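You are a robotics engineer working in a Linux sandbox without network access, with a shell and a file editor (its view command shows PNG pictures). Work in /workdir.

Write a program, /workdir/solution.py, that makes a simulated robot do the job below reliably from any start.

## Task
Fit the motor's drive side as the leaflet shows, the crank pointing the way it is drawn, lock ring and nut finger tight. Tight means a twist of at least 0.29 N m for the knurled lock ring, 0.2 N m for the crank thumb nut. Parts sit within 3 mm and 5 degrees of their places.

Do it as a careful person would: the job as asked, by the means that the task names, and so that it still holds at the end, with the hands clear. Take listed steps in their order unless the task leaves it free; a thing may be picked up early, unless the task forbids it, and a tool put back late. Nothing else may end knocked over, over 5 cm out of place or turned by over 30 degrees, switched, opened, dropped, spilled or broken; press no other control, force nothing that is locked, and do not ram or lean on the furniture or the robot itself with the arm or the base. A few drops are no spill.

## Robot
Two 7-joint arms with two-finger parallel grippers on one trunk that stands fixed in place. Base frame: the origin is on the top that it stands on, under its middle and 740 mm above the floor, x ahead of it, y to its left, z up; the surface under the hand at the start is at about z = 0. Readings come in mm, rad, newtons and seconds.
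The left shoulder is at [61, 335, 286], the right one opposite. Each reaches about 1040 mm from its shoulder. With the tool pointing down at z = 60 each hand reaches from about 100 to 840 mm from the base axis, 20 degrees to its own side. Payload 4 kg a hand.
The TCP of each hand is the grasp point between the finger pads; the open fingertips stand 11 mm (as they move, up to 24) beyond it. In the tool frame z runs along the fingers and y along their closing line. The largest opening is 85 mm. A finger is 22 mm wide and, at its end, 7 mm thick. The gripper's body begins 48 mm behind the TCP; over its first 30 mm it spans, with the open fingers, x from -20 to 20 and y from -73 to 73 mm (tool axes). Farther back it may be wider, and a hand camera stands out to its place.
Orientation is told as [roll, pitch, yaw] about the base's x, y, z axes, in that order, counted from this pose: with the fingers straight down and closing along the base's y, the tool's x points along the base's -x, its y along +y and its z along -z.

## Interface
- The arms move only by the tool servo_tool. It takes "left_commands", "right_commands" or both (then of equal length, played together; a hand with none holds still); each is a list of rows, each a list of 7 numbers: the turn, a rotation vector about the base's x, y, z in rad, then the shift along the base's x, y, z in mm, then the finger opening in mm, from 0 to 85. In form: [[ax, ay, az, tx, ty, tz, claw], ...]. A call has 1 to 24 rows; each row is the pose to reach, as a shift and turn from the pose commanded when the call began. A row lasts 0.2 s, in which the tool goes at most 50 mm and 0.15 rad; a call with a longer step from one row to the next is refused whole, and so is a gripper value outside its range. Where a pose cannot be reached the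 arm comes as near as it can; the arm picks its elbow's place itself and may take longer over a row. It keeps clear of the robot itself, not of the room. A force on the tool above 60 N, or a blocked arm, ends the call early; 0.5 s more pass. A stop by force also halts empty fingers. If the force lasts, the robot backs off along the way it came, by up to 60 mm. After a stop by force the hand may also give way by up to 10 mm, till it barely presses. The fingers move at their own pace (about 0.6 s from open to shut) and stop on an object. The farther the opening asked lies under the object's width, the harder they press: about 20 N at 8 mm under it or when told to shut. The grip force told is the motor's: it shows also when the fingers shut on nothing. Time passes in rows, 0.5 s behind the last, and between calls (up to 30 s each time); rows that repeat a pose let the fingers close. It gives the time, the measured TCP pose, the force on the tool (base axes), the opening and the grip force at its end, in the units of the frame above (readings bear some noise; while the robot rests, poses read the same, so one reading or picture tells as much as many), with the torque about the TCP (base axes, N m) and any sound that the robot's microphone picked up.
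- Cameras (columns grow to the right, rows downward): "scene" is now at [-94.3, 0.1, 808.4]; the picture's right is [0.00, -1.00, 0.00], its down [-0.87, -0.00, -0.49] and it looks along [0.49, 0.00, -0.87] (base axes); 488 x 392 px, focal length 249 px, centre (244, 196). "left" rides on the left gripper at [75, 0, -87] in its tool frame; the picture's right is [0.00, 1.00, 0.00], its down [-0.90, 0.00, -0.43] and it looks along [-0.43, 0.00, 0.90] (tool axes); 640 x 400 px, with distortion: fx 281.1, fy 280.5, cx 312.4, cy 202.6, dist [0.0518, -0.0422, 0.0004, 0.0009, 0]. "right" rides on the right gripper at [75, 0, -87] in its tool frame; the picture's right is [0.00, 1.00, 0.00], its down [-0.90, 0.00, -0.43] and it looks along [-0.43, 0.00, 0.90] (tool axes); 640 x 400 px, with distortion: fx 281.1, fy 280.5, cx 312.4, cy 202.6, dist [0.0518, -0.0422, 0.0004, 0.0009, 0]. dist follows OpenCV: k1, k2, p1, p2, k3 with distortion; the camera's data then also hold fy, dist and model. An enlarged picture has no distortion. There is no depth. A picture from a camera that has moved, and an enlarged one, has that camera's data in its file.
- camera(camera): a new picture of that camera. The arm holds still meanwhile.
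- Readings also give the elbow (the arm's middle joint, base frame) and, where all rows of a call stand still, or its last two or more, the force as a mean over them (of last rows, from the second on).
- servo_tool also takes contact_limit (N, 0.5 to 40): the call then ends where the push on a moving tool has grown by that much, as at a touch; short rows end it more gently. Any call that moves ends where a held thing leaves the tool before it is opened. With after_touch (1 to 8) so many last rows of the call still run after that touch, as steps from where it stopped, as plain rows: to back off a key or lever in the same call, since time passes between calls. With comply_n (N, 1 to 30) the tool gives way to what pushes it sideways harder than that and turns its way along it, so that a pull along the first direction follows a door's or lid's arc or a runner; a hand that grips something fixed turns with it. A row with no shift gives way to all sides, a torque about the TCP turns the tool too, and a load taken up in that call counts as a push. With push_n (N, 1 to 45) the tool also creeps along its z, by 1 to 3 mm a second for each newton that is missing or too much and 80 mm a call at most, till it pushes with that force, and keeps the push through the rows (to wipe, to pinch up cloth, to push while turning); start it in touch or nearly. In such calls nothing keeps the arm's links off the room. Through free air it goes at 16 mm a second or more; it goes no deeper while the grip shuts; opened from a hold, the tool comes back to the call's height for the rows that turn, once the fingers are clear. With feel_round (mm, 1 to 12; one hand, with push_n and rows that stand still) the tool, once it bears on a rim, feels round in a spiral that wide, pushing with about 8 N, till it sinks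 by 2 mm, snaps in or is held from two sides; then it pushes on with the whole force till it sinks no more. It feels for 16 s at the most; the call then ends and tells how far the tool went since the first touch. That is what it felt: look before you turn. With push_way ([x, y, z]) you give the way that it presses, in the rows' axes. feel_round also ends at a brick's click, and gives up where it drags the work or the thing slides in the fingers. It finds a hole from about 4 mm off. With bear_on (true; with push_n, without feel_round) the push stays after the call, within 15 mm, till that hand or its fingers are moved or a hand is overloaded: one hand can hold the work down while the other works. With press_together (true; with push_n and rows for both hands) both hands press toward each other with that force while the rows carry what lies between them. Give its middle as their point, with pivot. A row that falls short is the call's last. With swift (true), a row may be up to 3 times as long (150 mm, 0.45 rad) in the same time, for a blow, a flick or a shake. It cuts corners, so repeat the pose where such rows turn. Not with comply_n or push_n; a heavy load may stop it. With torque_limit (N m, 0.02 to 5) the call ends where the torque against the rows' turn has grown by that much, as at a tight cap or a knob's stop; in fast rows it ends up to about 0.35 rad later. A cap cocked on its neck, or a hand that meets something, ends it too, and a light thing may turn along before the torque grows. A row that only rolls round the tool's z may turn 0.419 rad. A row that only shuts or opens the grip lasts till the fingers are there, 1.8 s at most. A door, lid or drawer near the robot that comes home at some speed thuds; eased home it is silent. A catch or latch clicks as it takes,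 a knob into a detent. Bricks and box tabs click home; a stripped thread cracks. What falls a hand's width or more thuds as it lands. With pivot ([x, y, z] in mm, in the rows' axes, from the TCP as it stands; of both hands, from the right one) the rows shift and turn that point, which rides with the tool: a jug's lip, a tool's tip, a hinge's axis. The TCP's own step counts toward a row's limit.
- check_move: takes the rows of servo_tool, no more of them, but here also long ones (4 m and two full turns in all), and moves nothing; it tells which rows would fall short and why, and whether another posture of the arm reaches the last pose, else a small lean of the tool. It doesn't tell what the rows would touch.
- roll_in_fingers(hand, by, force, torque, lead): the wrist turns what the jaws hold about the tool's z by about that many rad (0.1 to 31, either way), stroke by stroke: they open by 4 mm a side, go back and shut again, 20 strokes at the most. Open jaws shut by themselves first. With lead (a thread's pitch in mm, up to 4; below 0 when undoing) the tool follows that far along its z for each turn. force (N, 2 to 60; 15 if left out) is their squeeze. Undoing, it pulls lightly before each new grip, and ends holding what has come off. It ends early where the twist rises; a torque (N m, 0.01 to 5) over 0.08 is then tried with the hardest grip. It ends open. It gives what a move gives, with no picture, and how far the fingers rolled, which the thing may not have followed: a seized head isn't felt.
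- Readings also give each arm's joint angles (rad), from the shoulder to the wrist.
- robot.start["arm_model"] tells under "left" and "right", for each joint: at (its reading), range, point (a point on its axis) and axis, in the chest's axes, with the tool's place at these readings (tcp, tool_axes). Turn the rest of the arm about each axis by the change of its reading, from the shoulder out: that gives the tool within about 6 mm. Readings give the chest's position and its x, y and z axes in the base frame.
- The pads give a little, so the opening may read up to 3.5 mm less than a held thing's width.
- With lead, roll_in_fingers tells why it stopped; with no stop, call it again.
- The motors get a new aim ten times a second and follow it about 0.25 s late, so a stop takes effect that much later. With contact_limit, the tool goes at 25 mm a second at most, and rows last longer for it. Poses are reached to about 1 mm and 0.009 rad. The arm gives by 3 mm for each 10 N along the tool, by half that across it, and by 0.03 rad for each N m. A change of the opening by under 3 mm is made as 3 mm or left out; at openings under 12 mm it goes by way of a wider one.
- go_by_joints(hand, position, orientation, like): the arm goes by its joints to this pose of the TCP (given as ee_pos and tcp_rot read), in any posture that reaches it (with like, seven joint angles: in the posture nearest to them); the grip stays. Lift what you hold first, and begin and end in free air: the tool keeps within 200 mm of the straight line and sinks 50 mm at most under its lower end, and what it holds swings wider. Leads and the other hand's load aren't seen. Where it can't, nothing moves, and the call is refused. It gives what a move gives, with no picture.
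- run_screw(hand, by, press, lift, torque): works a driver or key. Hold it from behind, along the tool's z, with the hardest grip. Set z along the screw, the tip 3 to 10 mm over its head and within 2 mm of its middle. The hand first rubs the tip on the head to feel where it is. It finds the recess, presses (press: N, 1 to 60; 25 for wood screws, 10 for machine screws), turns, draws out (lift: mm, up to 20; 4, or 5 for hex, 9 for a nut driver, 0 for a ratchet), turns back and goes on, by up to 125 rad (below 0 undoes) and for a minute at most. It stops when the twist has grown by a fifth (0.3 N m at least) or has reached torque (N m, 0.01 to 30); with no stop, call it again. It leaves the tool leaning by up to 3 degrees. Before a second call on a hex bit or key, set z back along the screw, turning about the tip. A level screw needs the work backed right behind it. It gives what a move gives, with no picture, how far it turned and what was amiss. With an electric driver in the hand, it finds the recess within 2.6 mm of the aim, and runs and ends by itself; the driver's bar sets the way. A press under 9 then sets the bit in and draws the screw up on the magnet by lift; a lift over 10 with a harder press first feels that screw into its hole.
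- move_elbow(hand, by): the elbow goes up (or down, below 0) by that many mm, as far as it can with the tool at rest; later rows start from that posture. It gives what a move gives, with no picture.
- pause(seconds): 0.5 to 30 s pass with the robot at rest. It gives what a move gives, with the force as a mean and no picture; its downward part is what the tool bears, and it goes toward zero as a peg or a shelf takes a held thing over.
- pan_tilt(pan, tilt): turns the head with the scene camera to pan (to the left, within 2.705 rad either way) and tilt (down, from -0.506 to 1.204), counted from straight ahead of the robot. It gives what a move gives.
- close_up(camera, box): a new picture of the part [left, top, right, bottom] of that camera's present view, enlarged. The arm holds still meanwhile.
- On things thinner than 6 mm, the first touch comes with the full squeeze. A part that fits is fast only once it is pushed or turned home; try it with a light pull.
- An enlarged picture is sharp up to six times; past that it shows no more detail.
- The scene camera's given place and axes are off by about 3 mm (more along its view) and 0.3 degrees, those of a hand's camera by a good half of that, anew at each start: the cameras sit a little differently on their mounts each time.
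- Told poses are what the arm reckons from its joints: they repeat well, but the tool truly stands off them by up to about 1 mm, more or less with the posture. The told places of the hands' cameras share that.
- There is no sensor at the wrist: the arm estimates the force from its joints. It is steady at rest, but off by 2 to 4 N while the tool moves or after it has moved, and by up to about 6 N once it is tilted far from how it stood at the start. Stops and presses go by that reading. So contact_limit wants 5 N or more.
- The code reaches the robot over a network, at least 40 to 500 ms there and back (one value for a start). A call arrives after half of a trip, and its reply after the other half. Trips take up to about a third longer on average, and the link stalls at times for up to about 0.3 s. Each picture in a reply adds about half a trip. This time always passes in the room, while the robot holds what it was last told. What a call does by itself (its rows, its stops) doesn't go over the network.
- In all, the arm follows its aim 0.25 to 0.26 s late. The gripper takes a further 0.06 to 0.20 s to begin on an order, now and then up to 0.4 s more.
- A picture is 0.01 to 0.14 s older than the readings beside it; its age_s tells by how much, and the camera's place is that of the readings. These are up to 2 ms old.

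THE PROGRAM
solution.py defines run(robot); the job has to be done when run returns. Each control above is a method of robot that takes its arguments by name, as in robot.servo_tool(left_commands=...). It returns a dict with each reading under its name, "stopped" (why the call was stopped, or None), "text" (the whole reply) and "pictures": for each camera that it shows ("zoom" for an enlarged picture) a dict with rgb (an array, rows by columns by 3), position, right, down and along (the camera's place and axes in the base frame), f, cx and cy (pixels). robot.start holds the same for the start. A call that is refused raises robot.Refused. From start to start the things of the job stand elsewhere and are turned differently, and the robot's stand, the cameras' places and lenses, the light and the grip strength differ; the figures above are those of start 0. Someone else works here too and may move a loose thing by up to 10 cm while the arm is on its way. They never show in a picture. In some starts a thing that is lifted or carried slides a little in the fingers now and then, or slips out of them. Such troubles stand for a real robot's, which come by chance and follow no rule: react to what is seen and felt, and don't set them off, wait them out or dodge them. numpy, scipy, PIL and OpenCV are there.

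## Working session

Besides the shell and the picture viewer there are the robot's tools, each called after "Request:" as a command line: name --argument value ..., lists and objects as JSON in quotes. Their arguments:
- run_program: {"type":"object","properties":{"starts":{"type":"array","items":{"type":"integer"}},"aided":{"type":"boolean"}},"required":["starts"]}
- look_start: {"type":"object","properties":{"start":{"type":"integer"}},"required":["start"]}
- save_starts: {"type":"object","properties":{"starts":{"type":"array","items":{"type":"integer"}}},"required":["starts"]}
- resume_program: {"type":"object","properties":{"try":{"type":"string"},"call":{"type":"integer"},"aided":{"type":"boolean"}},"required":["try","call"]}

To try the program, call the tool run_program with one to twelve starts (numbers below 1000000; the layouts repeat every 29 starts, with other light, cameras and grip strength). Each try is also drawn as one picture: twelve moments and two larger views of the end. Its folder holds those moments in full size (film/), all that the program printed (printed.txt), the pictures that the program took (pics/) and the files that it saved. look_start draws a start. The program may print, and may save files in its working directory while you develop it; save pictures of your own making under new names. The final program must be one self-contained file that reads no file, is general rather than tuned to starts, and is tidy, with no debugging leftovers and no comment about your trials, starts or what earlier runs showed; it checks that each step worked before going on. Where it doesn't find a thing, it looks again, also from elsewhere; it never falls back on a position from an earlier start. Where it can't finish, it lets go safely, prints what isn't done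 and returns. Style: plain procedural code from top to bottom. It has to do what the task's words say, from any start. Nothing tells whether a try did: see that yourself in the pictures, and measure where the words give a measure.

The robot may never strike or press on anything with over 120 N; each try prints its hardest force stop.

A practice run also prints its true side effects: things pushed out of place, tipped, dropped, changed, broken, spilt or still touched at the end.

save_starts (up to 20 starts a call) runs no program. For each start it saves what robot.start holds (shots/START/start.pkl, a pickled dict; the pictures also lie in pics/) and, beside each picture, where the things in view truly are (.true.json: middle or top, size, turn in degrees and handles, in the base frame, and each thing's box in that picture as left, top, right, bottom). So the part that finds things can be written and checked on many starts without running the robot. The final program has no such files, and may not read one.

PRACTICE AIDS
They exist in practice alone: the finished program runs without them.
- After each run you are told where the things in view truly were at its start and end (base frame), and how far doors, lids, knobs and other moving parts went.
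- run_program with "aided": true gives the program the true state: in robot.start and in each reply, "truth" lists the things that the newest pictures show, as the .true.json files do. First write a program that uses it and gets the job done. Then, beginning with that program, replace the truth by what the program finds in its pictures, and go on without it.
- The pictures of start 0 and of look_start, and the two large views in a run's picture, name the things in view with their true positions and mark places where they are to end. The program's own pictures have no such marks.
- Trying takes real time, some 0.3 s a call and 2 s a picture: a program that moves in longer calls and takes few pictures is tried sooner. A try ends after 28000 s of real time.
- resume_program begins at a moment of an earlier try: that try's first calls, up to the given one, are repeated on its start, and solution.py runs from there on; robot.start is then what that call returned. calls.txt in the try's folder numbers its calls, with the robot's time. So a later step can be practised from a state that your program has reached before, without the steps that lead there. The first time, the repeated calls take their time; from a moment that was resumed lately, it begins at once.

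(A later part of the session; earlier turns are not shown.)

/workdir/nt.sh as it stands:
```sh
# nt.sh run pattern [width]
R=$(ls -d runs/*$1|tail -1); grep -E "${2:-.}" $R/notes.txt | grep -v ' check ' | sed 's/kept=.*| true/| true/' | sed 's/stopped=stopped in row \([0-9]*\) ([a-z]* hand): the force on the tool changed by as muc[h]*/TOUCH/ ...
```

Request:
run_program --starts '[3,6,9,13,17,20,21,22,23,24,25,26]' --aided true

```text
start 3: the program ran to its end; ended at 1128 s after 500 calls; force stops 0; side effects: none; picture: runs/044_start3/film.png
truly, at the start (base frame, mm): dust seal middle [207.0, 568.0, 5.0], turned -169.0 degrees; chainring spacer middle [286.0, 146.0, 14.0], turned 134.0 degrees; dished chainring middle [415.0, 425.0, 21.0], turned -78.0 degrees; chain guard middle [430.0, -119.0, 20.0], turned 145.0 degrees; short crank middle [275.0, 351.0, 18.0], turned -90.0 degrees; knurled lock ring middle [152.0, 110.0, 6.0], turned 27.0 degrees; crank thumb nut middle [220.0, 326.0, 7.0], turned -13.0 degrees; cradled motor middle [405.0, 194.0, 113.0], turned -90.0 degrees; drive kit board middle [375.0, 190.0, 5.0], turned -90.0 degrees; motor leaflet middle [632.0, 445.0, 133.0], turned -91.0 degrees
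truly, at the end (base frame, mm): dust seal middle [405.0, 165.0, 131.0], turned 171.0 degrees; chainring spacer middle [405.0, 165.0, 140.0], turned 121.0 degrees; dished chainring middle [405.0, 165.0, 143.0], turned -90.0 degrees; chain guard middle [405.0, 165.0, 154.0], turned 149.0 degrees; short crank middle [405.0, 91.0, 196.0], turned -90.0 degrees; knurled lock ring middle [405.0, 165.0, 171.0], turned 15.0 degrees; crank thumb nut middle [405.0, 165.0, 212.0], turned -170.0 degrees; motor leaflet middle [632.0, 445.0, 133.0], turned -91.0 degrees; cradled motor middle [405.0, 194.0, 113.0], turned -90.0 degrees
Trying again, as the seal is not where it was
Trying again, as the seal is not where it was
Trying again, as the fingers met something beside the spacer
The drive side is fitted and tight.
END fitted 8 t 1128 real 2229 cpu 74

start 6: the program ran to its end; ended at 935 s after 362 calls; force stops 0; side effects: none; picture: runs/044_start6/film.png
truly, at the start (base frame, mm): dust seal middle [247.0, 340.0, 11.0], turned -48.0 degrees; chainring spacer middle [230.0, -126.0, 11.0], turned -177.0 degrees; dished chainring middle [415.0, 225.0, 21.0], turned -78.0 degrees; chain guard middle [492.0, -249.0, 20.0], turned -70.0 degrees; spindle bush middle [279.0, -375.0, 11.0], turned 24.0 degrees; short crank middle [275.0, 151.0, 18.0], turned -90.0 degrees; knurled lock ring middle [300.0, -190.0, 15.0], turned 100.0 degrees; crank thumb nut middle [234.0, 29.0, 12.0], turned -71.0 degrees; cradled motor middle [405.0, -6.0, 113.0], turned -90.0 degrees; motor leaflet middle [627.0, 262.0, 133.0], turned -89.0 degrees; drive kit board middle [375.0, -10.0, 5.0], turned -90.0 degrees
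truly, at the end (base frame, mm): dust seal middle [405.0, -35.0, 131.0], turned 50.0 degrees; chainring spacer middle [405.0, -35.0, 140.0], turned 172.0 degrees; dished chainring middle [405.0, -35.0, 143.0], turned -90.0 degrees; chain guard middle [405.0, -35.0, 154.0], turned -31.0 degrees; short crank middle [405.0, -109.0, 196.0], turned -90.0 degrees; knurled lock ring middle [405.0, -35.0, 171.0], turned 95.0 degrees; crank thumb nut middle [405.0, -35.0, 212.0], turned -176.0 degrees; motor leaflet middle [627.0, 262.0, 133.0], turned -89.0 degrees; cradled motor middle [405.0, -6.0, 113.0], turned -90.0 degrees
Trying again, as the left arm was stopped: stopped in row 3 (left hand): the held thing left the tool; the commanded pose is now the measured one
Trying again, as the right arm was stopped: stopped in row 13 (right hand): the held thing left the tool; the commanded pose is now the measured one
The drive side is fitted and tight.
END fitted 8 t 935 real 1969 cpu 72

start 9: the program ran to its end; ended at 1043 s after 384 calls; force stops 0; side effects: none; picture: runs/044_start9/film.png
truly, at the start (base frame, mm): dust seal middle [177.0, 342.0, 14.0], turned 2.0 degrees; chainring spacer middle [118.0, -22.0, 9.0], turned 113.0 degrees; dished chainring middle [315.0, 325.0, 21.0], turned -78.0 degrees; chain guard middle [343.0, -177.0, 20.0], turned 79.0 degrees; spindle bush middle [185.0, -172.0, 14.0], turned -74.0 degrees; short crank middle [175.0, 127.0, 18.0], turned -94.0 degrees; knurled lock ring middle [188.0, -109.0, 15.0], turned 76.0 degrees; crank thumb nut middle [94.0, -114.0, 7.0], turned -158.0 degrees; cradled motor middle [305.0, 94.0, 113.0], turned -90.0 degrees; motor leaflet middle [528.0, 354.0, 133.0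], turned -89.0 degrees; drive kit board middle [275.0, 90.0, 5.0], turned -90.0 degrees
truly, at the end (base frame, mm): dished chainring middle [305.0, 65.0, 143.0], turned -90.0 degrees; chain guard middle [305.0, 65.0, 154.0], turned 149.0 degrees; short crank middle [305.0, -9.0, 196.0], turned -90.0 degrees; knurled lock ring middle [305.0, 65.0, 171.0], turned 53.0 degrees; crank thumb nut middle [305.0, 65.0, 212.0], turned 125.0 degrees; motor leaflet middle [528.0, 354.0, 133.0], turned -89.0 degrees; cradled motor middle [305.0, 95.0, 113.0], turned -90.0 degrees
Trying again, as the seal slipped out
Trying again, as the right arm was stopped: stopped in row 2 (right hand): the held thing left the tool; the commanded pose is now the measured one
The drive side is fitted and tight.
END fitted 8 t 1043 real 2306 cpu 57

start 13: the program ran to its end; ended at 980 s after 359 calls; force stops 0; side effects: none; picture: runs/044_start13/film.png
truly, at the start (base frame, mm): dust seal middle [229.0, 338.0, 10.0], turned 92.0 degrees; chainring spacer middle [251.0, -140.0, 14.0], turned -113.0 degrees; dished chainring middle [431.0, 303.0, 21.0], turned 90.0 degrees; chain guard middle [432.0, -257.0, 20.0], turned -90.0 degrees; spindle bush middle [237.0, -338.0, 12.0], turned -88.0 degrees; short crank middle [226.0, 177.0, 17.0], turned -146.0 degrees; knurled lock ring middle [232.0, -223.0, 12.0], turned -91.0 degrees; crank thumb nut middle [233.0, -47.0, 12.0], turned -135.0 degrees; cradled motor middle [405.0, -5.0, 113.0], turned -90.0 degrees; motor leaflet middle [625.0, 260.0, 133.0], turned -90.0 degrees; drive kit board middle [375.0, -10.0, 5.0], turned -90.0 degrees
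truly, at the end (base frame, mm): dust seal middle [405.0, -35.0, 131.0], turned 173.0 degrees; chainring spacer middle [405.0, -35.0, 140.0], turned -113.0 degrees; dished chainring middle [405.0, -35.0, 143.0], turned 30.0 degrees; chain guard middle [405.0, -35.0, 154.0], turned -31.0 degrees; short crank middle [405.0, -109.0, 196.0], turned -90.0 degrees; knurled lock ring middle [405.0, -35.0, 171.0], turned 175.0 degrees; crank thumb nut middle [405.0, -35.0, 212.0], turned -161.0 degrees; motor leaflet middle [625.0, 260.0, 133.0], turned -90.0 degrees; cradled motor middle [405.0, -5.0, 113.0], turned -90.0 degrees
Trying again, as the chainring slipped out
The drive side is fitted and tight.
END fitted 8 t 980 real 2200 cpu 52

start 17: the program ran to its end; ended at 934 s after 343 calls; force stops 0; side effects: none; picture: runs/044_start17/film.png
truly, at the start (base frame, mm): dust seal middle [100.0, 202.0, 5.0], turned -89.0 degrees; chainring spacer middle [199.0, -94.0, 14.0], turned -38.0 degrees; dished chainring middle [365.0, 175.0, 21.0], turned -78.0 degrees; chain guard middle [412.0, -364.0, 20.0], turned 17.0 degrees; spindle bush middle [271.0, -308.0, 14.0], turned 108.0 degrees; short crank middle [225.0, 101.0, 18.0], turned -90.0 degrees; knurled lock ring middle [178.0, -262.0, 11.0], turned 90.0 degrees; crank thumb nut middle [149.0, 135.0, 7.0], turned 168.0 degrees; cradled motor middle [355.0, -55.0, 113.0], turned -90.0 degrees; motor leaflet middle [576.0, 203.0, 133.0], turned -90.0 degrees; drive kit board middle [325.0, -60.0, 5.0], turned -90.0 degrees
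truly, at the end (base frame, mm): chainring spacer middle [355.0, -85.0, 140.0], turned -69.0 degrees; dished chainring middle [355.0, -85.0, 143.0], turned -153.0 degrees; chain guard middle [355.0, -85.0, 154.0], turned 27.0 degrees; spindle bush middle [355.0, -85.0, 182.0], turned 35.0 degrees; short crank middle [354.0, -159.0, 196.0], turned -90.0 degrees; knurled lock ring middle [355.0, -85.0, 171.0], turned -22.0 degrees; crank thumb nut middle [355.0, -85.0, 212.0], turned 101.0 degrees; motor leaflet middle [576.0, 203.0, 133.0], turned -90.0 degrees
Trying again, as the crank is not where it was
The drive side is fitted and tight.
END fitted 8 t 934 real 2088 cpu 54

start 20: the program ran to its end; ended at 1005 s after 302 calls; force stops 0; side effects: none; picture: runs/044_start20/film.png
truly, at the start (base frame, mm): dust seal middle [238.0, 404.0, 10.0], turned 15.0 degrees; chainring spacer middle [260.0, -99.0, 14.0], turned -82.0 degrees; dished chainring middle [414.0, 340.0, 21.0], turned -99.0 degrees; chain guard middle [449.0, -260.0, 20.0], turned -112.0 degrees; spindle bush middle [212.0, -201.0, 5.0], turned 49.0 degrees; short crank middle [279.0, 193.0, 18.0], turned -176.0 degrees; knurled lock ring middle [176.0, -130.0, 6.0], turned -105.0 degrees; crank thumb nut middle [250.0, 61.0, 16.0], turned -166.0 degrees; cradled motor middle [405.0, 45.0, 113.0], turned -90.0 degrees; drive kit board middle [375.0, 40.0, 5.0], turned -90.0 degrees; motor leaflet middle [625.0, 310.0, 133.0], turned -90.0 degrees; orange shop t-shirt middle [563.0, 801.0, 46.0], its own corners (two of the hem, then the upper outer ends) [[677.0, 795.0, 7.0], [545.0, 777.0, 6.0], [662.0, 902.0, 11.0], [633.0, 732.0, 6.0]], the middle of its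 top edge [430.0, 828.0, 8.0], 13% lying open
truly, at the end (base frame, mm): dust seal middle [404.0, 15.0, 131.0], turned 111.0 degrees; dished chainring middle [405.0, 15.0, 143.0], turned -151.0 degrees; chain guard middle [405.0, 15.0, 154.0], turned -91.0 degrees; short crank middle [404.0, -59.0, 196.0], turned -90.0 degrees; knurled lock ring middle [405.0, 15.0, 171.0], turned -121.0 degrees; crank thumb nut middle [405.0, 15.0, 212.0], turned 152.0 degrees; motor leaflet middle [625.0, 310.0, 133.0], turned -90.0 degrees; cradled motor middle [405.0, 45.0, 113.0], turned -90.0 degrees
The drive side is fitted and tight.
END fitted 8 t 1005 real 2094 cpu 43

start 21: the program ran to its end; ended at 1013 s after 318 calls; force stops 0; side effects: none; picture: runs/044_start21/film.png
truly, at the start (base frame, mm): dust seal middle [185.0, 289.0, 5.0], turned 159.0 degrees; chainring spacer middle [230.0, 50.0, 11.0], turned -173.0 degrees; dished chainring middle [415.0, 225.0, 21.0], turned -78.0 degrees; chain guard middle [406.0, -361.0, 20.0], turned 88.0 degrees; spindle bush middle [232.0, -416.0, 5.0], turned 104.0 degrees; short crank middle [151.0, 173.0, 9.0], turned -151.0 degrees; knurled lock ring middle [179.0, -105.0, 6.0], turned 44.0 degrees; crank thumb nut middle [281.0, -185.0, 16.0], turned -149.0 degrees; cradled motor middle [405.0, -6.0, 113.0], turned -90.0 degrees; drive kit board middle [375.0, -10.0, 5.0], turned -90.0 degrees; motor leaflet middle [635.0, 225.0, 133.0], turned -90.0 degrees
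truly, at the end (base frame, mm): dust seal middle [404.0, -35.0, 131.0], turned 67.0 degrees; chainring spacer middle [404.0, -35.0, 140.0], turned 171.0 degrees; dished chainring middle [404.0, -35.0, 143.0], turned -90.0 degrees; chain guard middle [404.0, -35.0, 154.0], turned 149.0 degrees; spindle bush middle [404.0, -34.0, 182.0], turned -172.0 degrees; short crank middle [404.0, -109.0, 196.0], turned -91.0 degrees; knurled lock ring middle [404.0, -35.0, 171.0], turned 36.0 degrees; crank thumb nut middle [404.0, -35.0, 212.0], turned 155.0 degrees; motor leaflet middle [635.0, 225.0, 133.0], turned -90.0 degrees; cradled motor middle [405.0, -5.0, 113.0], turned -91.0 degrees
The drive side is fitted and tight.
END fitted 8 t 1013 real 2340 cpu 45

start 22: the program ran to its end; ended at 899 s after 331 calls; force stops 0; side effects: none; picture: runs/044_start22/film.png
truly, at the start (base frame, mm): dust seal middle [205.0, 363.0, 14.0], turned -30.0 degrees; chainring spacer middle [120.0, -89.0, 5.0], turned -73.0 degrees; dished chainring middle [365.0, 275.0, 21.0], turned -78.0 degrees; chain guard middle [442.0, -225.0, 20.0], turned -4.0 degrees; spindle bush middle [210.0, -295.0, 14.0], turned 87.0 degrees; short crank middle [225.0, 201.0, 18.0], turned -90.0 degrees; knurled lock ring middle [232.0, -105.0, 15.0], turned -44.0 degrees; crank thumb nut middle [196.0, 66.0, 16.0], turned -160.0 degrees; cradled motor middle [355.0, 44.0, 113.0], turned -90.0 degrees; motor leaflet middle [575.0, 310.0, 133.0], turned -90.0 degrees; drive kit board middle [325.0, 40.0, 5.0], turned -90.0 degrees
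truly, at the end (base frame, mm): dished chainring middle [355.0, 15.0, 143.0], turned -90.0 degrees; chain guard middle [355.0, 15.0, 154.0], turned 30.0 degrees; short crank middle [354.0, -59.0, 196.0], turned -90.0 degrees; knurled lock ring middle [355.0, 15.0, 171.0], turned -54.0 degrees; crank thumb nut middle [355.0, 15.0, 212.0], turned 136.0 degrees; motor leaflet middle [575.0, 310.0, 133.0], turned -90.0 degrees; cradled motor middle [355.0, 45.0, 113.0], turned -90.0 degrees
Trying again, as the fingers did not get the spacer
Trying again, as the spacer is not where it was
The drive side is fitted and tight.
END fitted 8 t 898 real 1892 cpu 57

start 23: the program ran to its end; ended at 1113 s after 345 calls; force stops 0; side effects: none; picture: runs/044_start23/film.png
truly, at the start (base frame, mm): dust seal middle [226.0, 348.0, 10.0], turned -9.0 degrees; chainring spacer middle [285.0, -140.0, 14.0], turned -90.0 degrees; dished chainring middle [415.0, 225.0, 21.0], turned -78.0 degrees; chain guard middle [458.0, -298.0, 20.0], turned 138.0 degrees; spindle bush middle [294.0, -245.0, 14.0], turned -48.0 degrees; short crank middle [275.0, 151.0, 18.0], turned -90.0 degrees; knurled lock ring middle [163.0, -109.0, 6.0], turned -85.0 degrees; crank thumb nut middle [213.0, 58.0, 7.0], turned 26.0 degrees; cradled motor middle [405.0, -6.0, 113.0], turned -90.0 degrees; motor leaflet middle [625.0, 260.0, 133.0], turned -90.0 degrees; drive kit board middle [375.0, -10.0, 5.0], turned -90.0 degrees
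truly, at the end (base frame, mm): dust seal middle [404.0, -35.0, 131.0], turned 80.0 degrees; chainring spacer middle [404.0, -35.0, 140.0], turned -100.0 degrees; dished chainring middle [405.0, -35.0, 143.0], turned -92.0 degrees; chain guard middle [405.0, -35.0, 154.0], turned 148.0 degrees; spindle bush middle [405.0, -34.0, 182.0], turned -35.0 degrees; short crank middle [404.0, -109.0, 196.0], turned -91.0 degrees; knurled lock ring middle [405.0, -35.0, 171.0], turned -104.0 degrees; crank thumb nut middle [405.0, -35.0, 212.0], turned -9.0 degrees; motor leaflet middle [625.0, 260.0, 133.0], turned -90.0 degrees; cradled motor middle [405.0, -5.0, 113.0], turned -91.0 degrees
The drive side is fitted and tight.
END fitted 8 t 1113 real 2495 cpu 44

start 24: the program ran to its end; ended at 997 s after 332 calls; force stops 0; side effects: none; picture: runs/044_start24/film.png
truly, at the start (base frame, mm): dust seal middle [226.0, 346.0, 10.0], turned -39.0 degrees; chainring spacer middle [267.0, -100.0, 14.0], turned 12.0 degrees; dished chainring middle [415.0, 225.0, 21.0], turned -78.0 degrees; chain guard middle [449.0, -271.0, 20.0], turned -30.0 degrees; spindle bush middle [226.0, -357.0, 5.0], turned 86.0 degrees; short crank middle [149.0, 188.0, 9.0], turned 108.0 degrees; knurled lock ring middle [284.0, -202.0, 15.0], turned -97.0 degrees; crank thumb nut middle [153.0, -138.0, 7.0], turned -98.0 degrees; motor leaflet middle [625.0, 260.0, 133.0], turned -90.0 degrees; cradled motor middle [405.0, -5.0, 113.0], turned -90.0 degrees; drive kit board middle [375.0, -10.0, 5.0], turned -90.0 degrees
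truly, at the end (base frame, mm): dust seal middle [405.0, -35.0, 131.0], turned 50.0 degrees; chainring spacer middle [405.0, -35.0, 140.0], turned 12.0 degrees; dished chainring middle [405.0, -35.0, 143.0], turned -91.0 degrees; chain guard middle [405.0, -35.0, 154.0], turned 29.0 degrees; short crank middle [405.0, -109.0, 196.0], turned -90.0 degrees; knurled lock ring middle [405.0, -35.0, 171.0], turned -122.0 degrees; crank thumb nut middle [405.0, -35.0, 212.0], turned -161.0 degrees; motor leaflet middle [625.0, 260.0, 133.0], turned -90.0 degrees; cradled motor middle [405.0, -6.0, 113.0], turned -90.0 degrees
The drive side is fitted and tight.
END fitted 8 t 997 real 2088 cpu 46

start 25: the program ran to its end; ended at 987 s after 322 calls; force stops 0; side effects: none; picture: runs/044_start25/film.png
truly, at the start (base frame, mm): dust seal middle [304.0, 299.0, 14.0], turned 156.0 degrees; chainring spacer middle [284.0, -120.0, 14.0], turned -111.0 degrees; dished chainring middle [433.0, 233.0, 21.0], turned -7.0 degrees; chain guard middle [429.0, -269.0, 20.0], turned -77.0 degrees; spindle bush middle [228.0, -243.0, 9.0], turned 35.0 degrees; short crank middle [194.0, 191.0, 15.0], turned -163.0 degrees; knurled lock ring middle [147.0, -126.0, 6.0], turned -137.0 degrees; crank thumb nut middle [295.0, 0.0, 16.0], turned -158.0 degrees; cradled motor middle [405.0, -6.0, 113.0], turned -90.0 degrees; motor leaflet middle [625.0, 260.0, 133.0], turned -90.0 degrees; drive kit board middle [375.0, -10.0, 5.0], turned -90.0 degrees
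truly, at the end (base frame, mm): dust seal middle [405.0, -35.0, 131.0], turned 164.0 degrees; chainring spacer middle [405.0, -36.0, 140.0], turned -112.0 degrees; dished chainring middle [404.0, -35.0, 143.0], turned 29.0 degrees; chain guard middle [404.0, -35.0, 154.0], turned -31.0 degrees; spindle bush middle [405.0, -35.0, 182.0], turned -43.0 degrees; short crank middle [405.0, -109.0, 196.0], turned -90.0 degrees; knurled lock ring middle [405.0, -35.0, 171.0], turned -161.0 degrees; crank thumb nut middle [405.0, -35.0, 212.0], turned 82.0 degrees; motor leaflet middle [625.0, 260.0, 133.0], turned -90.0 degrees; cradled motor middle [405.0, -6.0, 113.0], turned -90.0 degrees
Trying again, as the seal slipped out
The drive side is fitted and tight.
END fitted 8 t 987 real 2232 cpu 48

start 26: the program ran to its end; ended at 895 s after 318 calls; force stops 0; side effects: none; picture: runs/044_start26/film.png
truly, at the start (base frame, mm): dust seal middle [314.0, 272.0, 9.0], turned 27.0 degrees; chainring spacer middle [97.0, -163.0, 5.0], turned 32.0 degrees; dished chainring middle [415.0, 125.0, 21.0], turned -78.0 degrees; chain guard middle [456.0, -361.0, 20.0], turned -137.0 degrees; spindle bush middle [169.0, -351.0, 5.0], turned -54.0 degrees; short crank middle [263.0, 34.0, 18.0], turned -102.0 degrees; knurled lock ring middle [271.0, -252.0, 15.0], turned -89.0 degrees; crank thumb nut middle [228.0, -164.0, 9.0], turned -59.0 degrees; cradled motor middle [405.0, -106.0, 113.0], turned -90.0 degrees; motor leaflet middle [625.0, 160.0, 133.0], turned -90.0 degrees; drive kit board middle [375.0, -110.0, 5.0], turned -90.0 degrees
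truly, at the end (base frame, mm): dust seal middle [405.0, -135.0, 131.0], turned -21.0 degrees; dished chainring middle [405.0, -135.0, 143.0], turned -150.0 degrees; chain guard middle [405.0, -135.0, 154.0], turned -91.0 degrees; spindle bush middle [405.0, -135.0, 182.0], turned -129.0 degrees; short crank middle [405.0, -209.0, 196.0], turned -90.0 degrees; knurled lock ring middle [405.0, -135.0, 171.0], turned -113.0 degrees; crank thumb nut middle [405.0, -135.0, 212.0], turned -85.0 degrees; motor leaflet middle [625.0, 160.0, 133.0], turned -90.0 degrees
The drive side is fitted and tight.
END fitted 8 t 895 real 1900 cpu 49
```

```bash
cd /workdir; for s in 3 6 9 13 17 20 21 22 23 24 25 26; do echo "== $s $(grep -m1 'shut opening=5[0-9]' runs/044_start$s/notes.txt | sed 's/.*force=/F=/') $(grep ' roll ' runs/044_start$s/notes.txt | sed -E 's/.* ([0-9.]+)\] tilt.*ask=([0-9.]+) rolled=([-0-9.]+) stopped=(.*)/\1:\2:\3:\4/; s/the twist at the wrist rose to the torque asked for */T/; s/None */-/' | cut -c1-60 | tr '\n' ' ')"; done
```

```text
== 3 F=27.80  190.1:0.49:16.23:- 188.3:0.49:8.74:T 188.7:0.49:1.05:T 236.1:0.40:16.23:- 234.0:0.40:15.71:- 231.5:0.40:5.58:it turns too hard, or the strokes slip, at a 230.9:0.40:5.34:- 230.9:0.40:4.99:- 231.0:0.40:2.86:it turns too hard, or the strokes slip, at a 230.5:0.40:4.99:- 231.0:0.20:0.04:T 230.7:0.20:0.02:T 231.6:0.20:0.04:T 
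== 6 F=35.60  189.5:0.49:14.49:- 187.5:0.49:10.98:T 188.7:0.49:2.62:T 240.5:0.40:15.53:- 235.7:0.40:15.71:- 235.0:0.40:4.99:- 236.4:0.40:2.02:it turns too hard, or the strokes slip, at a 235.8:0.40:4.99:- 236.9:0.40:3.39:it turns too hard, or the strokes slip, at a 236.0:0.20:0.00:T 236.1:0.20:0.00:T 231.6:0.20:0.00:T 
== 9 F=29.80  190.1:0.49:15.88:- 188.6:0.49:9.63:T 188.6:0.49:0.77:T 235.1:0.40:15.88:- 232.1:0.40:15.71:- 230.6:0.40:6.84:it turns too hard, or the strokes slip, at a 232.2:0.40:2.50:it turns too hard, or the strokes slip, at a 231.9:0.40:2.67:it turns too hard, or the strokes slip, at a 228.4:0.40:2.77:it turns too hard, or the strokes slip, at a 230.9:0.40:2.27:it turns too hard, or the strokes slip, at a 228.5:0.40:4.99:- 230.4:0.40:2.27:T 231.4:0.40:1.87:T 232.1:0.20:0.00:T 
== 13 F=26.70  190.7:0.49:14.49:- 189.2:0.49:10.54:T 188.1:0.49:0.21:T 236.5:0.40:16.41:- 234.0:0.40:12.57:- 233.1:0.40:8.73:it turns too hard, or the strokes slip, at a 232.7:0.40:7.23:- 231.7:0.40:2.90:it turns too hard, or the strokes slip, at a 231.7:0.40:4.99:- 232.9:0.40:4.99:- 231.3:0.20:0.04:T 231.3:0.20:0.02:T 231.6:0.20:0.54:T 
== 17 F=34.10  188.0:0.49:14.84:- 187.3:0.49:10.54:T 186.9:0.49:0.54:T 235.9:0.40:17.45:- 233.3:0.40:12.57:- 231.2:0.40:8.92:- 232.5:0.40:4.99:- 233.5:0.40:4.99:- 232.3:0.40:4.99:- 232.4:0.20:0.02:T 232.1:0.20:0.02:T 232.2:0.20:0.04:T 
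== 20 F=20.80  189.8:0.49:16.23:- 189.5:0.49:11.26:- 189.8:0.49:4.99:- 189.2:0.49:2.88:T 188.5:0.49:2.41:T 239.1:0.40:14.31:- 235.5:0.40:15.71:- 233.8:0.40:8.20:it turns too hard, or the strokes slip, at a 236.0:0.40:10.59:- 233.1:0.40:4.99:- 232.9:0.40:4.99:- 233.3:0.40:2.51:it turns too hard, or the strokes slip, at a 232.5:0.20:0.04:T 232.2:0.20:0.02:T 231.8:0.20:0.02:T 
== 21 F=23.40  190.1:0.49:15.36:- 189.2:0.49:9.53:it turns too hard, or the strokes slip, at a 188.8:0.49:4.99:- 189.7:0.49:4.99:- 189.5:0.49:4.99:- 188.9:0.29:0.17:T 188.3:0.29:0.02:T 236.0:0.40:17.98:- 232.6:0.40:12.57:- 232.1:0.40:7.75:it turns too hard, or the strokes slip, at a 233.0:0.40:6.56:- 231.8:0.40:4.99:- 229.2:0.40:4.99:- 232.2:0.40:4.99:- 230.5:0.20:0.04:T 231.8:0.20:1.24:T 231.2:0.20:0.23:T 
== 22 F=29.00  191.0:0.49:15.36:- 190.2:0.49:9.65:T 189.1:0.49:0.02:T 235.2:0.40:17.98:- 232.4:0.40:12.57:- 230.6:0.40:7.29:it turns too hard, or the strokes slip, at a 231.2:0.40:4.99:- 231.3:0.40:4.99:- 231.1:0.40:4.99:- 231.2:0.20:0.04:T 231.2:0.20:0.00:T 231.8:0.20:0.00:T 
== 23 F=22.70  190.4:0.49:17.45:- 188.3:0.49:9.43:- 189.4:0.49:3.14:T 189.6:0.49:4.99:- 188.7:0.49:4.99:- 187.9:0.49:4.99:- 188.5:0.29:0.02:T 188.9:0.29:0.79:T 230.0:0.40:16.06:- 230.0:0.40:12.57:- 228.9:0.40:12.57:- 229.1:0.40:4.99:- 229.0:0.40:4.99:- 228.6:0.40:4.99:- 225.2:0.20:0.04:T 225.2:0.20:0.00:T 231.9:0.20:0.23:T 
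== 24 F=27.90  190.6:0.49:15.01:- 188.1:0.49:10.72:T 190.2:0.49:4.99:- 189.6:0.49:4.99:- 189.3:0.49:4.99:- 188.7:0.29:0.00:T 189.0:0.29:0.02:T 235.7:0.40:17.45:- 233.5:0.40:15.71:- 232.0:0.40:5.06:it turns too hard, or the strokes slip, at a 229.6:0.40:9.36:- 229.4:0.40:4.99:- 229.2:0.40:2.50:it turns too hard, or the strokes slip, at a 229.4:0.40:2.63:it turns too hard, or the strokes slip, at a 229.4:0.20:0.02:T 229.6:0.20:0.04:T 232.0:0.20:0.00:T 
== 25 F=37.90  190.1:0.49:15.36:- 188.0:0.49:10.09:T 188.0:0.49:0.19:T 234.8:0.40:16.58:- 232.7:0.40:13.44:- 230.8:0.40:8.19:it turns too hard, or the strokes slip, at a 231.1:0.40:8.50:- 228.4:0.40:4.99:- 228.2:0.40:4.99:- 228.2:0.40:4.99:- 230.6:0.20:0.04:T 230.3:0.20:0.00:T 231.7:0.20:0.04:T 
== 26 F=34.00  189.5:0.49:14.84:- 189.5:0.49:10.54:T 188.3:0.49:0.02:T 235.1:0.40:15.36:- 232.0:0.40:15.71:- 232.2:0.40:6.84:it turns too hard, or the strokes slip, at a 231.0:0.40:3.63:it turns too hard, or the strokes slip, at a 231.8:0.40:4.99:- 230.3:0.40:4.99:- 230.4:0.20:0.04:T 231.1:0.20:0.04:T 231.2:0.20:0.00:T 
```

```bash
cd /workdir; sh nt.sh 044_start3 "." 170 | grep -v -E "survey (chainring|guard|lock|nut|bush|crank)|calibrate" | head -60 | cut -c1-170
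```

```text
0 #1 motor [407.9 167.8 0.8] tilt(-0.0 -0.0) yaw -89.7 0.47 
20 #3 spindle left [404.5 164.7 0.0] tilt(-0.0 0.0) yaw -89.8 error=[3.59, -1.41, -1.02] 
36 #5 spindle right [404.2 164.8 0.0] tilt(-0.0 0.0) yaw -89.6 error=[-0.96, -1.44, -0.3] 
44 #7 survey seal [148.3 103.9 6.7] tilt(2.4 15.7) yaw 1.8 0.45 count=0  | true [207.0, 568.0, 5.0] t0 y-169.0 err [ -57.5 -464.2    6.1]
44 #7 survey spacer [286.6 147.1 4.1] tilt(8.9 -2.0) yaw -0.2 0.61 count=0  | true [286.0, 146.0, 14.0] t0 y134.0 err [ 0.4  0.4 -5.5]
79 #15 elbow raised elbow=[249.1, -283.2, 658.9] aside=-56.28 
81 #15 elbow raised elbow=[201.0, -333.9, 682.0] aside=-47.94 
115 #21 no way finite=0 refused=0 
134 #25 elbow raised elbow=[201.0, -306.1, 682.0] aside=-30.91 
182 #33 hover right [149.5 103.8 144.5] tilt(0.0 -0.0) yaw 150.0 best=13.55 lean=0.00 elbow=-1.74 
182 #34 sight seal [152.7 111.9 -5.4] tilt(0.1 -0.2) yaw 0.0 0.33 colour=False  | true [207.0, 568.0, 5.0] t0 y-169.0 err [ -54.3 -456.1   -5.9]
189 #36 survey seal [149.7 103.5 6.8] tilt(-6.7 11.9) yaw 0.6 0.45 count=0  | true [207.0, 568.0, 5.0] t0 y-169.0 err [ -56.4 -464.     6.2]
189 #36 survey spacer [288.0 146.8 4.6] tilt(9.2 -23.1) yaw -1.9 0.63 count=0  | true [286.0, 146.0, 14.0] t0 y134.0 err [ 0.2  0.1 -5.3]
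189 #36 TROUBLE the seal is not where it was 
207 #36 hover right [150.6 104.0 144.5] tilt(0.0 -0.0) yaw 150.0 best=13.50 lean=0.00 elbow=-0.99 
207 #37 sight seal [151.9 112.6 -5.9] tilt(0.2 -0.2) yaw -0.0 0.32 colour=False  | true [207.0, 568.0, 5.0] t0 y-169.0 err [ -55.1 -455.4   -6.4]
214 #39 survey seal None 0.00 count=0 
214 #39 survey spacer [288.0 146.9 4.9] tilt(10.1 -22.7) yaw -1.7 0.61 count=0  | true [286.0, 146.0, 14.0] t0 y134.0 err [ 0.3  0.1 -5. ]
214 #41 survey seal [207.1 569.3 3.1] tilt(2.2 -0.6) yaw 0.0 0.81 count=1  | true [207.0, 568.0, 5.0] t0 y-169.0 err [0.  1.1 2.6]
214 #41 TROUBLE the seal is not where it was 
229 #41 hover left [207.0 569.1 144.5] tilt(0.0 -0.0) yaw -90.0 best=0.63 lean=0.00 elbow=2.68 
229 #42 sight seal [206.7 569.2 0.3] tilt(-0.3 0.0) yaw -0.0 0.82  | true [207.0, 568.0, 5.0] t0 y-169.0 err [-0.2  1.2 -0.2]
230 #42 hover left [206.7 569.0 144.5] tilt(-0.0 -0.0) yaw -90.0 best=0.73 lean=0.00 elbow=3.02 
232 #43 sight seal [206.6 569.1 -0.2] tilt(-0.1 -0.4) yaw 0.0 0.83  | true [207.0, 568.0, 5.0] t0 y-169.0 err [-0.4  1.1 -0.7]
235 #43 feel_to short=0.30 stopped= force=[0.6, 0.1, -0.6] 
236 #43 shut opening=24.40 force=29.50 
247 #43 feel_to short=0.88 stopped= force=[-0.7, -1.3, -0.8] 
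248 #43 feel_to short=1.10 stopped= force=[-0.3, 0.0, -1.4] 
250 #43 feel_to short=0.51 stopped= force=[0.9, 0.0, -0.9] 
251 #43 feel_to short=0.68 stopped= force=[-0.1, 0.2, -0.8] 
251 #44 hold seal [403.7 163.9 209.7] tilt(-0.2 0.1) yaw -14.9 0.79 | true [404.0, 164.0, 215.0] t0 y173.0 err [-0.3 -0.1 -0.8]
255 #44 feel_to short=0.65 stopped= force=[1.0, -0.4, -0.3] 
255 #45 hold seal [404.3 165.6 145.9] tilt(1.2 -0.3) yaw -14.9 0.76 | true [404.0, 165.0, 150.0] t0 y174.0 err [0.2 0.5 0.4]
255 #45 lowered [404.3 165.6 145.9] tilt(1.2 -0.3) yaw -14.9 end=145.85 
260 #46 on spindle seal [405.2 165.1 128.7] tilt(-0.8 0.4) yaw -89.8 0.94 home=0.75  | true [405.0, 165.0, 132.0] t0 y172.0 err [0.2 0.2 1.2]
271 #46 hover left [286.3 146.1 150.3] tilt(0.0 -0.0) yaw 30.0 best=15.06 lean=0.00 elbow=174.66 
271 #47 sight spacer [285.2 145.6 8.9] tilt(0.1 0.1) yaw 0.0 0.74  | true [286.0, 146.0, 14.0] t0 y134.0 err [-0.8 -0.4 -0.6]
273 #47 hover left [285.2 145.6 150.3] tilt(-0.0 0.0) yaw 30.0 best=9.95 lean=0.00 elbow=176.33 
274 #48 sight spacer [285.6 145.8 8.6] tilt(0.0 0.0) yaw 0.0 0.81  | true [286.0, 146.0, 14.0] t0 y134.0 err [-0.4 -0.2 -0.9]
277 #48 feel_to short=13.26 TOUCH force=[-0.1, -0.4, -0.1] 
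277 #48 TROUBLE the fingers met something beside the spacer 
287 #48 feel_to short=1.12 stopped= force=[-0.4, -0.4, -1.2] 
312 #48 hover right [285.4 145.7 150.3] tilt(-0.0 0.0) yaw -15.0 best=17.92 lean=0.00 elbow=-94.85 
312 #49 sight spacer [285.5 145.9 8.4] tilt(-0.0 -0.0) yaw -0.0 0.79  | true [286.0, 146.0, 14.0] t0 y134.0 err [-0.5 -0.1 -1.1]
313 #49 hover right [285.3 145.9 150.3] tilt(0.0 0.0) yaw -15.0 best=14.23 lean=0.00 elbow=-94.27 
315 #50 sight spacer [285.8 145.8 8.7] tilt(-0.0 0.2) yaw -0.0 0.83  | true [286.0, 146.0, 14.0] t0 y134.0 err [-0.2 -0.2 -0.8]
318 #50 feel_to short=0.82 stopped= force=[0.0, -0.7, 1.2] 
319 #50 shut opening=52.10 force=27.80 
320 #51 hold spacer [285.2 145.8 59.3] tilt(-0.2 0.3) yaw 0.0 0.80 | true [286.0, 146.0, 64.0] t0 y134.0 err [-0.8 -0.2 -0.2]
324 #52 hold spacer [404.6 165.2 227.6] tilt(-0.2 -0.1) yaw -14.6 0.79 | true [405.0, 165.0, 232.0] t0 y119.0 err [-0.4  0.3  0.1]
330 #52 feel_to short=0.48 stopped= force=[3.0, -0.2, 1.2] 
330 #53 hold spacer [404.3 164.2 149.0] tilt(-1.2 -2.0) yaw -14.8 0.82 | true [405.0, 165.0, 154.0] t3 y119.0 err [-0.9 -0.7 -0.5]
330 #53 lowered [404.3 164.2 149.0] tilt(-1.2 -2.0) yaw -14.8 end=149.22 
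334 #54 on spindle spacer [404.2 165.5 137.7] tilt(0.0 0.2) yaw -89.6 0.91 home=0.72  | true [405.0, 165.0, 141.0] t0 y122.0 err [-0.8  0.4  1.2]
342 #54 elbow raised elbow=[206.0, -313.9, 679.9] aside=-38.77 
347 #54 hover left [414.1 426.8 163.3] tilt(0.0 -0.0) yaw 132.4 best=3.98 lean=0.00 elbow=22.23 
347 #55 sight chainring [414.8 425.3 9.4] tilt(0.2 -0.1) yaw 42.1 0.68  | true [415.0, 425.0, 21.0] t0 y-78.0 err [-0.2  0.2 -0.1]
349 #55 hover left [414.7 425.4 163.3] tilt(0.0 -0.0) yaw 132.1 best=2.62 lean=0.00 elbow=22.90 
351 #56 sight chainring [414.6 425.3 8.9] tilt(0.4 -0.0) yaw 42.3 0.69  | true [415.0, 425.0, 21.0] t0 y-78.0 err [-0.4  0.3 -0.6]
354 #56 feel_to short=0.72 stopped= force=[0.3, -0.5, 0.8] 
```

```bash
cd /workdir; ls runs | grep -E "^03[0-9]|^04[0-2]" | tr '\n' ' '; for r in runs/03[3-9]_start0 runs/040_start0; do [ -f $r/notes.txt ] && { echo == $r; grep -v ' check ' $r/notes.txt | cut -c1-150 | head -24; }; done | head -120
```

```text
030_start9 031_start16 032_start34 033_start9 034_start16 035_start0 036_start0 037_start9 038_start16 039_start9 040_start16 041_start9 042_start16 == runs/035_start0
904 #-1 begin [404.4 -75.3 271.9] tilt(-0.0 0.2) yaw -89.9 opening=85.20 force=0.10 F=[-0.6, 0.1, -0.4] T=[0.04, -0.11, -0.03] 
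904 #0    [404.7 -35.2 204.0] tilt(-0.0 0.0) yaw -90.0  | true [405.0, -35.0, 212.0] t0 y-151.0 err [-0.3 -0.2 -1. ]
910 #0 feel_to short=0.89 stopped= force=[-0.2, -0.8, -1.5] 
910 #0 down [405.0 -35.9 232.0] tilt(0.2 0.2) yaw -86.3 opening=40.00 force=0.00 F=[-0.2, -0.8, -1.5] T=[0.11, -0.13, -0.01] 
914 #0 shut [404.9 -35.8 232.3] tilt(0.1 0.1) yaw -86.3 opening=27.60 force=19.70 F=[-1.4, -3.1, 1.2] T=[0.02, -0.06, -0.01] 
915 #0 turn 0.03 [404.8 -35.4 232.3] tilt(-0.1 -0.0) yaw -87.8 opening=27.60 force=20.00 F=[-2.3, -3.3, 3.0] T=[-0.03, -0.11, 0.03] 
917 #0 turn 0.06 [404.9 -35.1 232.1] tilt(-0.1 -0.0) yaw -89.8 opening=27.10 force=20.00 F=[-2.9, -3.1, 4.2] T=[-0.1, -0.09, 0.04] 
919 #0 turn 0.10 [404.9 -34.7 231.9] tilt(-0.2 -0.1) yaw -92.0 opening=27.10 force=19.80 F=[-3.1, -3.5, 4.3] T=[0.1, -0.07, -0.02] 
920 #0 turn 0.15 [405.0 -34.5 231.7] tilt(0.3 -0.1) yaw -95.1 opening=27.60 force=20.00 F=[-1.3, -3.2, 5.1] T=[0.28, -0.25, 0.01] 
922 #0 turn 0.20 [405.0 -34.5 231.4] tilt(0.2 0.1) yaw -97.5 opening=27.60 force=20.40 F=[0.4, -2.0, 5.2] T=[0.32, -0.05, 0.03] 
924 #0 turn 0.30 [405.1 -35.1 230.6] tilt(-0.1 0.2) yaw -103.7 opening=27.60 force=19.60 F=[-0.5, -0.7, 4.5] T=[0.34, -0.24, 0.07] 
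926 #0 turn 0.40 [404.8 -35.5 230.3] tilt(-0.2 -0.1) yaw -109.1 opening=27.60 force=20.00 F=[2.9, -0.3, 0.9] T=[0.35, -0.12, 0.01] 
927 #0 turn 0.50 [404.3 -36.3 230.4] tilt(-0.0 -0.1) yaw -114.9 opening=27.60 force=19.80 F=[2.4, -0.4, -0.6] T=[0.19, -0.18, 0.21] 
927 #1   own [404.7 -35.2 204.0] tilt(-0.0 0.0) yaw -90.0  | true [405.0, -35.0, 212.0] t0 y-152.0 err [-0.3 -0.2 -1. ]
931 #1 open [403.4 -36.1 230.4] tilt(-0.0 -0.1) yaw -115.0 opening=40.40 force=0.20 F=[-0.4, -0.7, -0.8] T=[0.04, -0.17, 0.08] 
940 #1 roll None 2.007 2 [404.4 -34.9 230.7] tilt(-0.0 -0.2) yaw 130.3 opening=41.50 force=0.10 F=[-0.6, 0.6, -0.4] T=[-0.03, -0.21, -0.06] 
940 #2   roll [404.7 -35.2 204.0] tilt(-0.0 0.0) yaw -90.0  | true [405.0, -35.0, 212.0] t0 y-154.0 err [-0.3 -0.2 -1. ]
951 #2 roll None 2.007 2 [404.7 -35.3 230.8] tilt(0.0 -0.0) yaw 15.4 opening=41.50 force=0.10 F=[-1.1, 0.0, -0.4] T=[-0.04, -0.29, -0.12] 
951 #3   roll [404.7 -35.2 204.0] tilt(-0.0 0.0) yaw -90.0  | true [405.0, -35.0, 212.0] t0 y-155.0 err [-0.3 -0.2 -1. ]
== runs/036_start0
910 #-1 feel_to short=0.75 stopped= force=[-0.1, -0.8, 0.0] 
910 #-1 down [404.2 -35.7 231.3] tilt(0.0 -0.2) yaw -86.2 opening=40.00 force=0.10 F=[-0.1, -0.8, 0.0] T=[0.05, -0.16, -0.02] 
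924 #-1 roll 0.20 the twist at the wrist rose to the torque asked for 0.506 2 [404.6 -35.6 231.3] tilt(0.1 0.2) yaw -125.2 opening=41.50 force=0.10 F=
924 #0   roll [404.7 -35.2 204.0] tilt(-0.0 0.0) yaw -90.0  | true [405.0, -35.0, 212.0] t0 y-152.0 err [-0.3 -0.2 -1. ]
947 #0 roll 0.24 None 3.002 3 [405.4 -36.2 231.3] tilt(0.1 0.1) yaw 109.5 opening=41.20 force=0.00 F=[-0.4, -1.1, -0.6] T=[0.1, -0.16, 0.02] 
947 #1   roll [404.7 -35.2 204.0] tilt(-0.0 0.0) yaw -90.0  | true [405.0, -35.0, 212.0] t0 y-155.0 err [-0.3 -0.2 -1. ]
969 #1 roll 0.28 None 3.002 3 [405.1 -35.0 232.1] tilt(0.2 0.2) yaw 57.8 opening=41.50 force=0.00 F=[-0.6, -0.8, 0.2] T=[0.14, -0.22, -0.19] 
969 #2   roll [404.7 -35.2 204.0] tilt(-0.0 0.0) yaw -90.0  | true [405.0, -35.0, 212.0] t0 y-157.0 err [-0.3 -0.2 -1. ]
998 #2 roll 0.33 None 3.002 3 [405.2 -35.0 233.0] tilt(0.3 0.2) yaw 66.2 opening=41.50 force=0.10 F=[-0.8, -1.4, -1.8] T=[0.3, -0.28, -0.08] 
998 #3   roll [404.7 -35.2 204.0] tilt(-0.0 0.0) yaw -90.0  | true [405.0, -35.0, 212.0] t0 y-160.0 err [-0.3 -0.2 -1. ]
1011 #3 feel_to short=2.93 stopped= force=[-2.0, -1.2, 3.8] 
1011 #3 on top [405.1 -35.4 242.9] tilt(0.0 -0.0) yaw -86.3 opening=13.70 force=0.10 F=[-2.0, -1.2, 3.8] T=[-0.01, -0.24, 0.0] 
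1016 #3 pressed 20 None [406.8 -35.5 242.8] tilt(0.5 -0.3) yaw -120.5 opening=13.70 force=0.30 F=[-0.4, -3.0, 19.7] T=[-0.11, 0.27, 0.13] 
1016 #4    [404.7 -35.2 204.0] tilt(-0.0 0.0) yaw -90.0  | true [405.0, -35.0, 212.0] t0 y-160.0 err [-0.3 -0.2 -1. ]
1021 #4 pressed 40 None [411.9 -34.6 242.6] tilt(0.8 -0.8) yaw -154.7 opening=15.60 force=3.20 F=[1.4, -4.0, 39.6] T=[-0.37, 0.04, 0.21] 
1021 #5    [404.7 -35.2 204.0] tilt(-0.0 0.0) yaw -90.0  | true [405.0, -35.0, 212.0] t0 y-165.0 err [-0.3 -0.2 -1. ]
Traceback (most recent call last):
  File "solution.py", line 1320, in run
    try: _run(robot)
         ~~~~^^^^^^^
  File "solution.py", line 1337, in _run
    test(min(HANDS,key=lambda h:np.linalg.norm(tool(h)[:2,3]-now['spindle'][:2,3])))
    ~~~~^^^^^^^^^^^^^^^^^^^^^^^^^^^^^^^^^^^^^^^^^^^^^^^^^^^^^^^^^^^^^^^^^^^^^^^^^^^^
  File "solution.py", line 1358, in test
```

```bash
cd /workdir; for s in 22 17 6 9 13 25; do echo == $s; sh nt.sh 044_start$s "." 400 | grep -v -E "survey|feel_to short=[0-3]\.[0-9]* stopped= |elbow raised" | grep -B3 -A3 TROUBLE | sed 's/; the commanded.*//' | cut -c1-175; done
```

```text
== 22
131 #16 hover left [119.9 -87.6 141.3] tilt(0.0 0.0) yaw 120.0 best=5.68 lean=0.00 elbow=102.16 
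132 #17 sight spacer [119.7 -87.6 0.1] tilt(0.1 -0.0) yaw -0.0 0.91  | true [120.0, -89.0, 5.0] t0 y-73.0 err [-0.3  1.4 -0.4]
137 #17 shut opening=41.50 force=0.40 
138 #17 TROUBLE the fingers did not get the spacer 
145 #17 hover left [119.7 -87.5 141.3] tilt(0.0 0.0) yaw 150.0 best=7.25 lean=0.00 elbow=79.21 
145 #18 sight spacer [85.8 -96.6 17.9] tilt(0.1 0.0) yaw 0.0 0.05  | true [30.0, -129.0, 5.0] t0 y-64.0 err [55.8 32.4 17.4]
152 #20 TROUBLE the spacer is not where it was 
170 #20 hover left [30.6 -129.9 141.3] tilt(0.0 -0.0) yaw 120.0 best=36.68 lean=0.00 elbow=98.82 
170 #21 sight spacer [29.3 -127.9 -0.3] tilt(0.3 0.1) yaw -0.0 0.83  | true [30.0, -129.0, 5.0] t0 y-64.0 err [-0.7  1.1 -0.8]
172 #21 hover left [29.4 -128.0 141.3] tilt(0.0 0.0) yaw 120.0 best=30.34 lean=0.00 elbow=99.56 
== 17
478 #50 sight crank [225.7 174.4 5.6] tilt(-1.4 -0.1) yaw -89.8 0.64  | true [225.0, 101.0, 18.0] t0 y-90.0 err [ 0.8 -0.4 -1.6]
480 #50 hover right [225.9 108.7 153.7] tilt(-0.0 0.0) yaw -89.9 best=4.59 lean=0.00 elbow=25.19 
482 #51 sight crank [221.5 185.6 21.1] tilt(10.9 -6.0) yaw -85.1 0.11  | true [253.0, 145.0, 18.0] t0 y-89.0 err [-25.5 -33.5  -1.3]
489 #53 TROUBLE the crank is not where it was 
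503 #53 hover right [266.7 174.4 153.7] tilt(0.0 -0.0) yaw -88.9 best=9.51 lean=0.00 elbow=41.42 
503 #54 sight crank [265.2 241.1 6.2] tilt(-1.2 -0.0) yaw -88.7 0.60  | true [266.0, 168.0, 18.0] t0 y-89.0 err [ 0.9 -0.6 -1.3]
505 #54 hover right [266.7 175.4 153.7] tilt(-0.0 0.0) yaw -88.7 best=10.32 lean=0.00 elbow=40.71 
== 6
61 #8 hover left [259.0 402.2 138.8] tilt(-26.9 6.5) yaw -138.3 best=97.93 lean=27.72 elbow=-16.98 
63 #9 sight seal [247.4 338.8 6.8] tilt(-9.9 -11.6) yaw 0.0 0.78  | true [247.0, 340.0, 11.0] t15 y-48.0 err [-0.5 -0.4  0.2]
67 #9 shut opening=47.30 force=36.00 
68 #9 TROUBLE the left arm was stopped: stopped in row 3 (left hand): the held thing left the tool
78 #10 on spindle seal None 0.00 home=0.28 
100 #12 hover left [287.5 374.1 145.6] tilt(-17.0 17.0) yaw -135.0 best=83.17 lean=24.00 elbow=5.01 
100 #13 sight seal [250.3 332.7 8.0] tilt(-10.7 -15.1) yaw -0.0 0.76  | true [250.0, 334.0, 12.0] t18 y-54.0 err [-0.9 -0.5  0.3]
--
452 #44 hover right [282.8 -422.2 143.0] tilt(18.6 2.2) yaw 90.2 best=82.32 lean=18.70 elbow=87.03 
453 #45 sight bush [278.8 -373.8 7.2] tilt(31.4 -0.6) yaw 0.0 0.79  | true [279.0, -376.0, 11.0] t30 y24.0 err [-0.3 -0.2  0. ]
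457 #45 shut opening=28.10 force=32.80 
464 #45 TROUBLE the right arm was stopped: stopped in row 13 (right hand): the held thing left the tool
475 #46 on spindle bush None 0.00 home=0.28 
489 #48 hover right [374.1 -404.2 144.3] tilt(0.0 -0.0) yaw -90.0 best=1.81 lean=0.00 elbow=39.36 
489 #49 sight bush [377.2 -403.0 0.1] tilt(0.1 0.2) yaw 0.0 0.76  | true [377.0, -403.0, 5.0] t0 y97.0 err [ 0.2  0.  -0.4]
== 9
109 #11 sight seal [461.1 -60.0 0.3] tilt(0.1 -0.4) yaw 0.0 0.81  | true [460.0, -59.0, 5.0] t0 y-133.0 err [ 1.1 -1.  -0.2]
113 #11 shut opening=24.40 force=30.90 
122 #11 feel_to short=0.33 stopped=stopped in row 2 (right hand): the held thing left the tool; the comma force=[1.5, -1.2, -1.2] 
124 #11 TROUBLE the seal slipped out 
128 #12 on spindle seal [306.4 64.2 128.6] tilt(-0.4 0.5) yaw -89.6 0.86 home=0.69  | true [305.0, 65.0, 132.0] t0 y-134.0 err [ 1.4 -0.7  1.1]
134 #12 hover right [118.4 -21.7 150.3] tilt(0.0 -0.0) yaw -165.0 best=6.30 lean=0.00 elbow=-45.78 
134 #13 sight spacer [118.3 -23.0 3.7] tilt(0.1 -10.7) yaw 0.0 0.81  | true [118.0, -22.0, 9.0] t11 y113.0 err [-0.5 -1.1 -0.9]
--
478 #45 hover right [134.2 137.7 153.8] tilt(-1.3 -17.1) yaw -94.4 best=198.16 lean=17.19 elbow=-98.29 
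479 #46 sight crank [182.8 200.0 7.1] tilt(-0.8 0.6) yaw -94.6 0.50  | true [175.0, 127.0, 18.0] t0 y-95.0 err [ 1.9 -0.6 -0.9]
483 #46 shut opening=28.00 force=29.90 
492 #46 TROUBLE the right arm was stopped: stopped in row 2 (right hand): the held thing left the tool
496 #47 on spindle crank None 0.00 home=0.18 
514 #49 hover right [552.8 -158.5 144.7] tilt(0.0 -0.0) yaw -33.9 best=16.96 lean=0.00 elbow=-97.22 
514 #50 sight crank [501.7 -122.3 -1.1] tilt(-0.0 -0.1) yaw -34.5 0.51  | true [562.0, -163.0, 8.0] t179 y-35.0 err [ 0.7 -1.1  0.1]
== 13
156 #24 hold chainring [430.1 303.0 58.6] tilt(0.1 0.3) yaw 30.4 0.57 | true [431.0, 303.0, 71.0] t0 y90.0 err [-0.8 -0.  -0.9]
162 #25 hold chainring [404.5 -32.8 227.8] tilt(0.2 0.2) yaw -30.0 0.56 | true [405.0, -34.0, 240.0] t0 y30.0 err [-0.5  1.2 -0.7]
166 #25 feel_to short=40.90 stopped=stopped in row 6 (left hand): the held thing left the tool; the comman force=[0.4, -0.3, -0.9] 
166 #25 TROUBLE the chainring slipped out 
171 #26 on spindle chainring [404.6 -33.1 131.5] tilt(0.1 -0.1) yaw -89.0 0.78 home=0.62  | true [405.0, -35.0, 143.0] t0 y31.0 err [-0.4  1.8 -0. ]
178 #26 hover right [435.0 -258.4 163.3] tilt(0.0 -0.0) yaw 90.3 best=1.77 lean=0.00 elbow=-23.00 
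178 #27 sight guard [432.8 -257.3 9.0] tilt(0.0 0.2) yaw 30.4 0.63  | true [432.0, -257.0, 20.0] t0 y-90.0 err [ 0.8 -0.3  0. ]
== 25
67 #9 sight seal [303.5 299.7 9.2] tilt(0.2 -0.2) yaw -0.0 0.85  | true [304.0, 299.0, 14.0] t0 y156.0 err [-0.5  0.7 -0.3]
72 #9 shut opening=23.90 force=39.00 
84 #9 feel_to short=0.66 stopped=stopped in row 2 (left hand): the held thing left the tool; the comman force=[-0.7, 0.5, 0.0] 
84 #9 TROUBLE the seal slipped out 
89 #10 on spindle seal [405.5 -34.2 155.4] tilt(-20.4 2.3) yaw -90.4 0.75 home=0.22  | true [406.0, -34.0, 158.0] t21 y164.0 err [-0.3  1.4  1.6]
101 #10 again [405.9 -27.2 175.4] tilt(-20.6 2.6) yaw 89.6 opening=52.00 force=37.70 
101 #11 hold seal [405.0 -34.7 154.3] tilt(-20.8 3.3) yaw -90.5 0.74 | true [406.0, -34.0, 158.0] t21 y164.0 err [-0.7  0.9  0.5]
```

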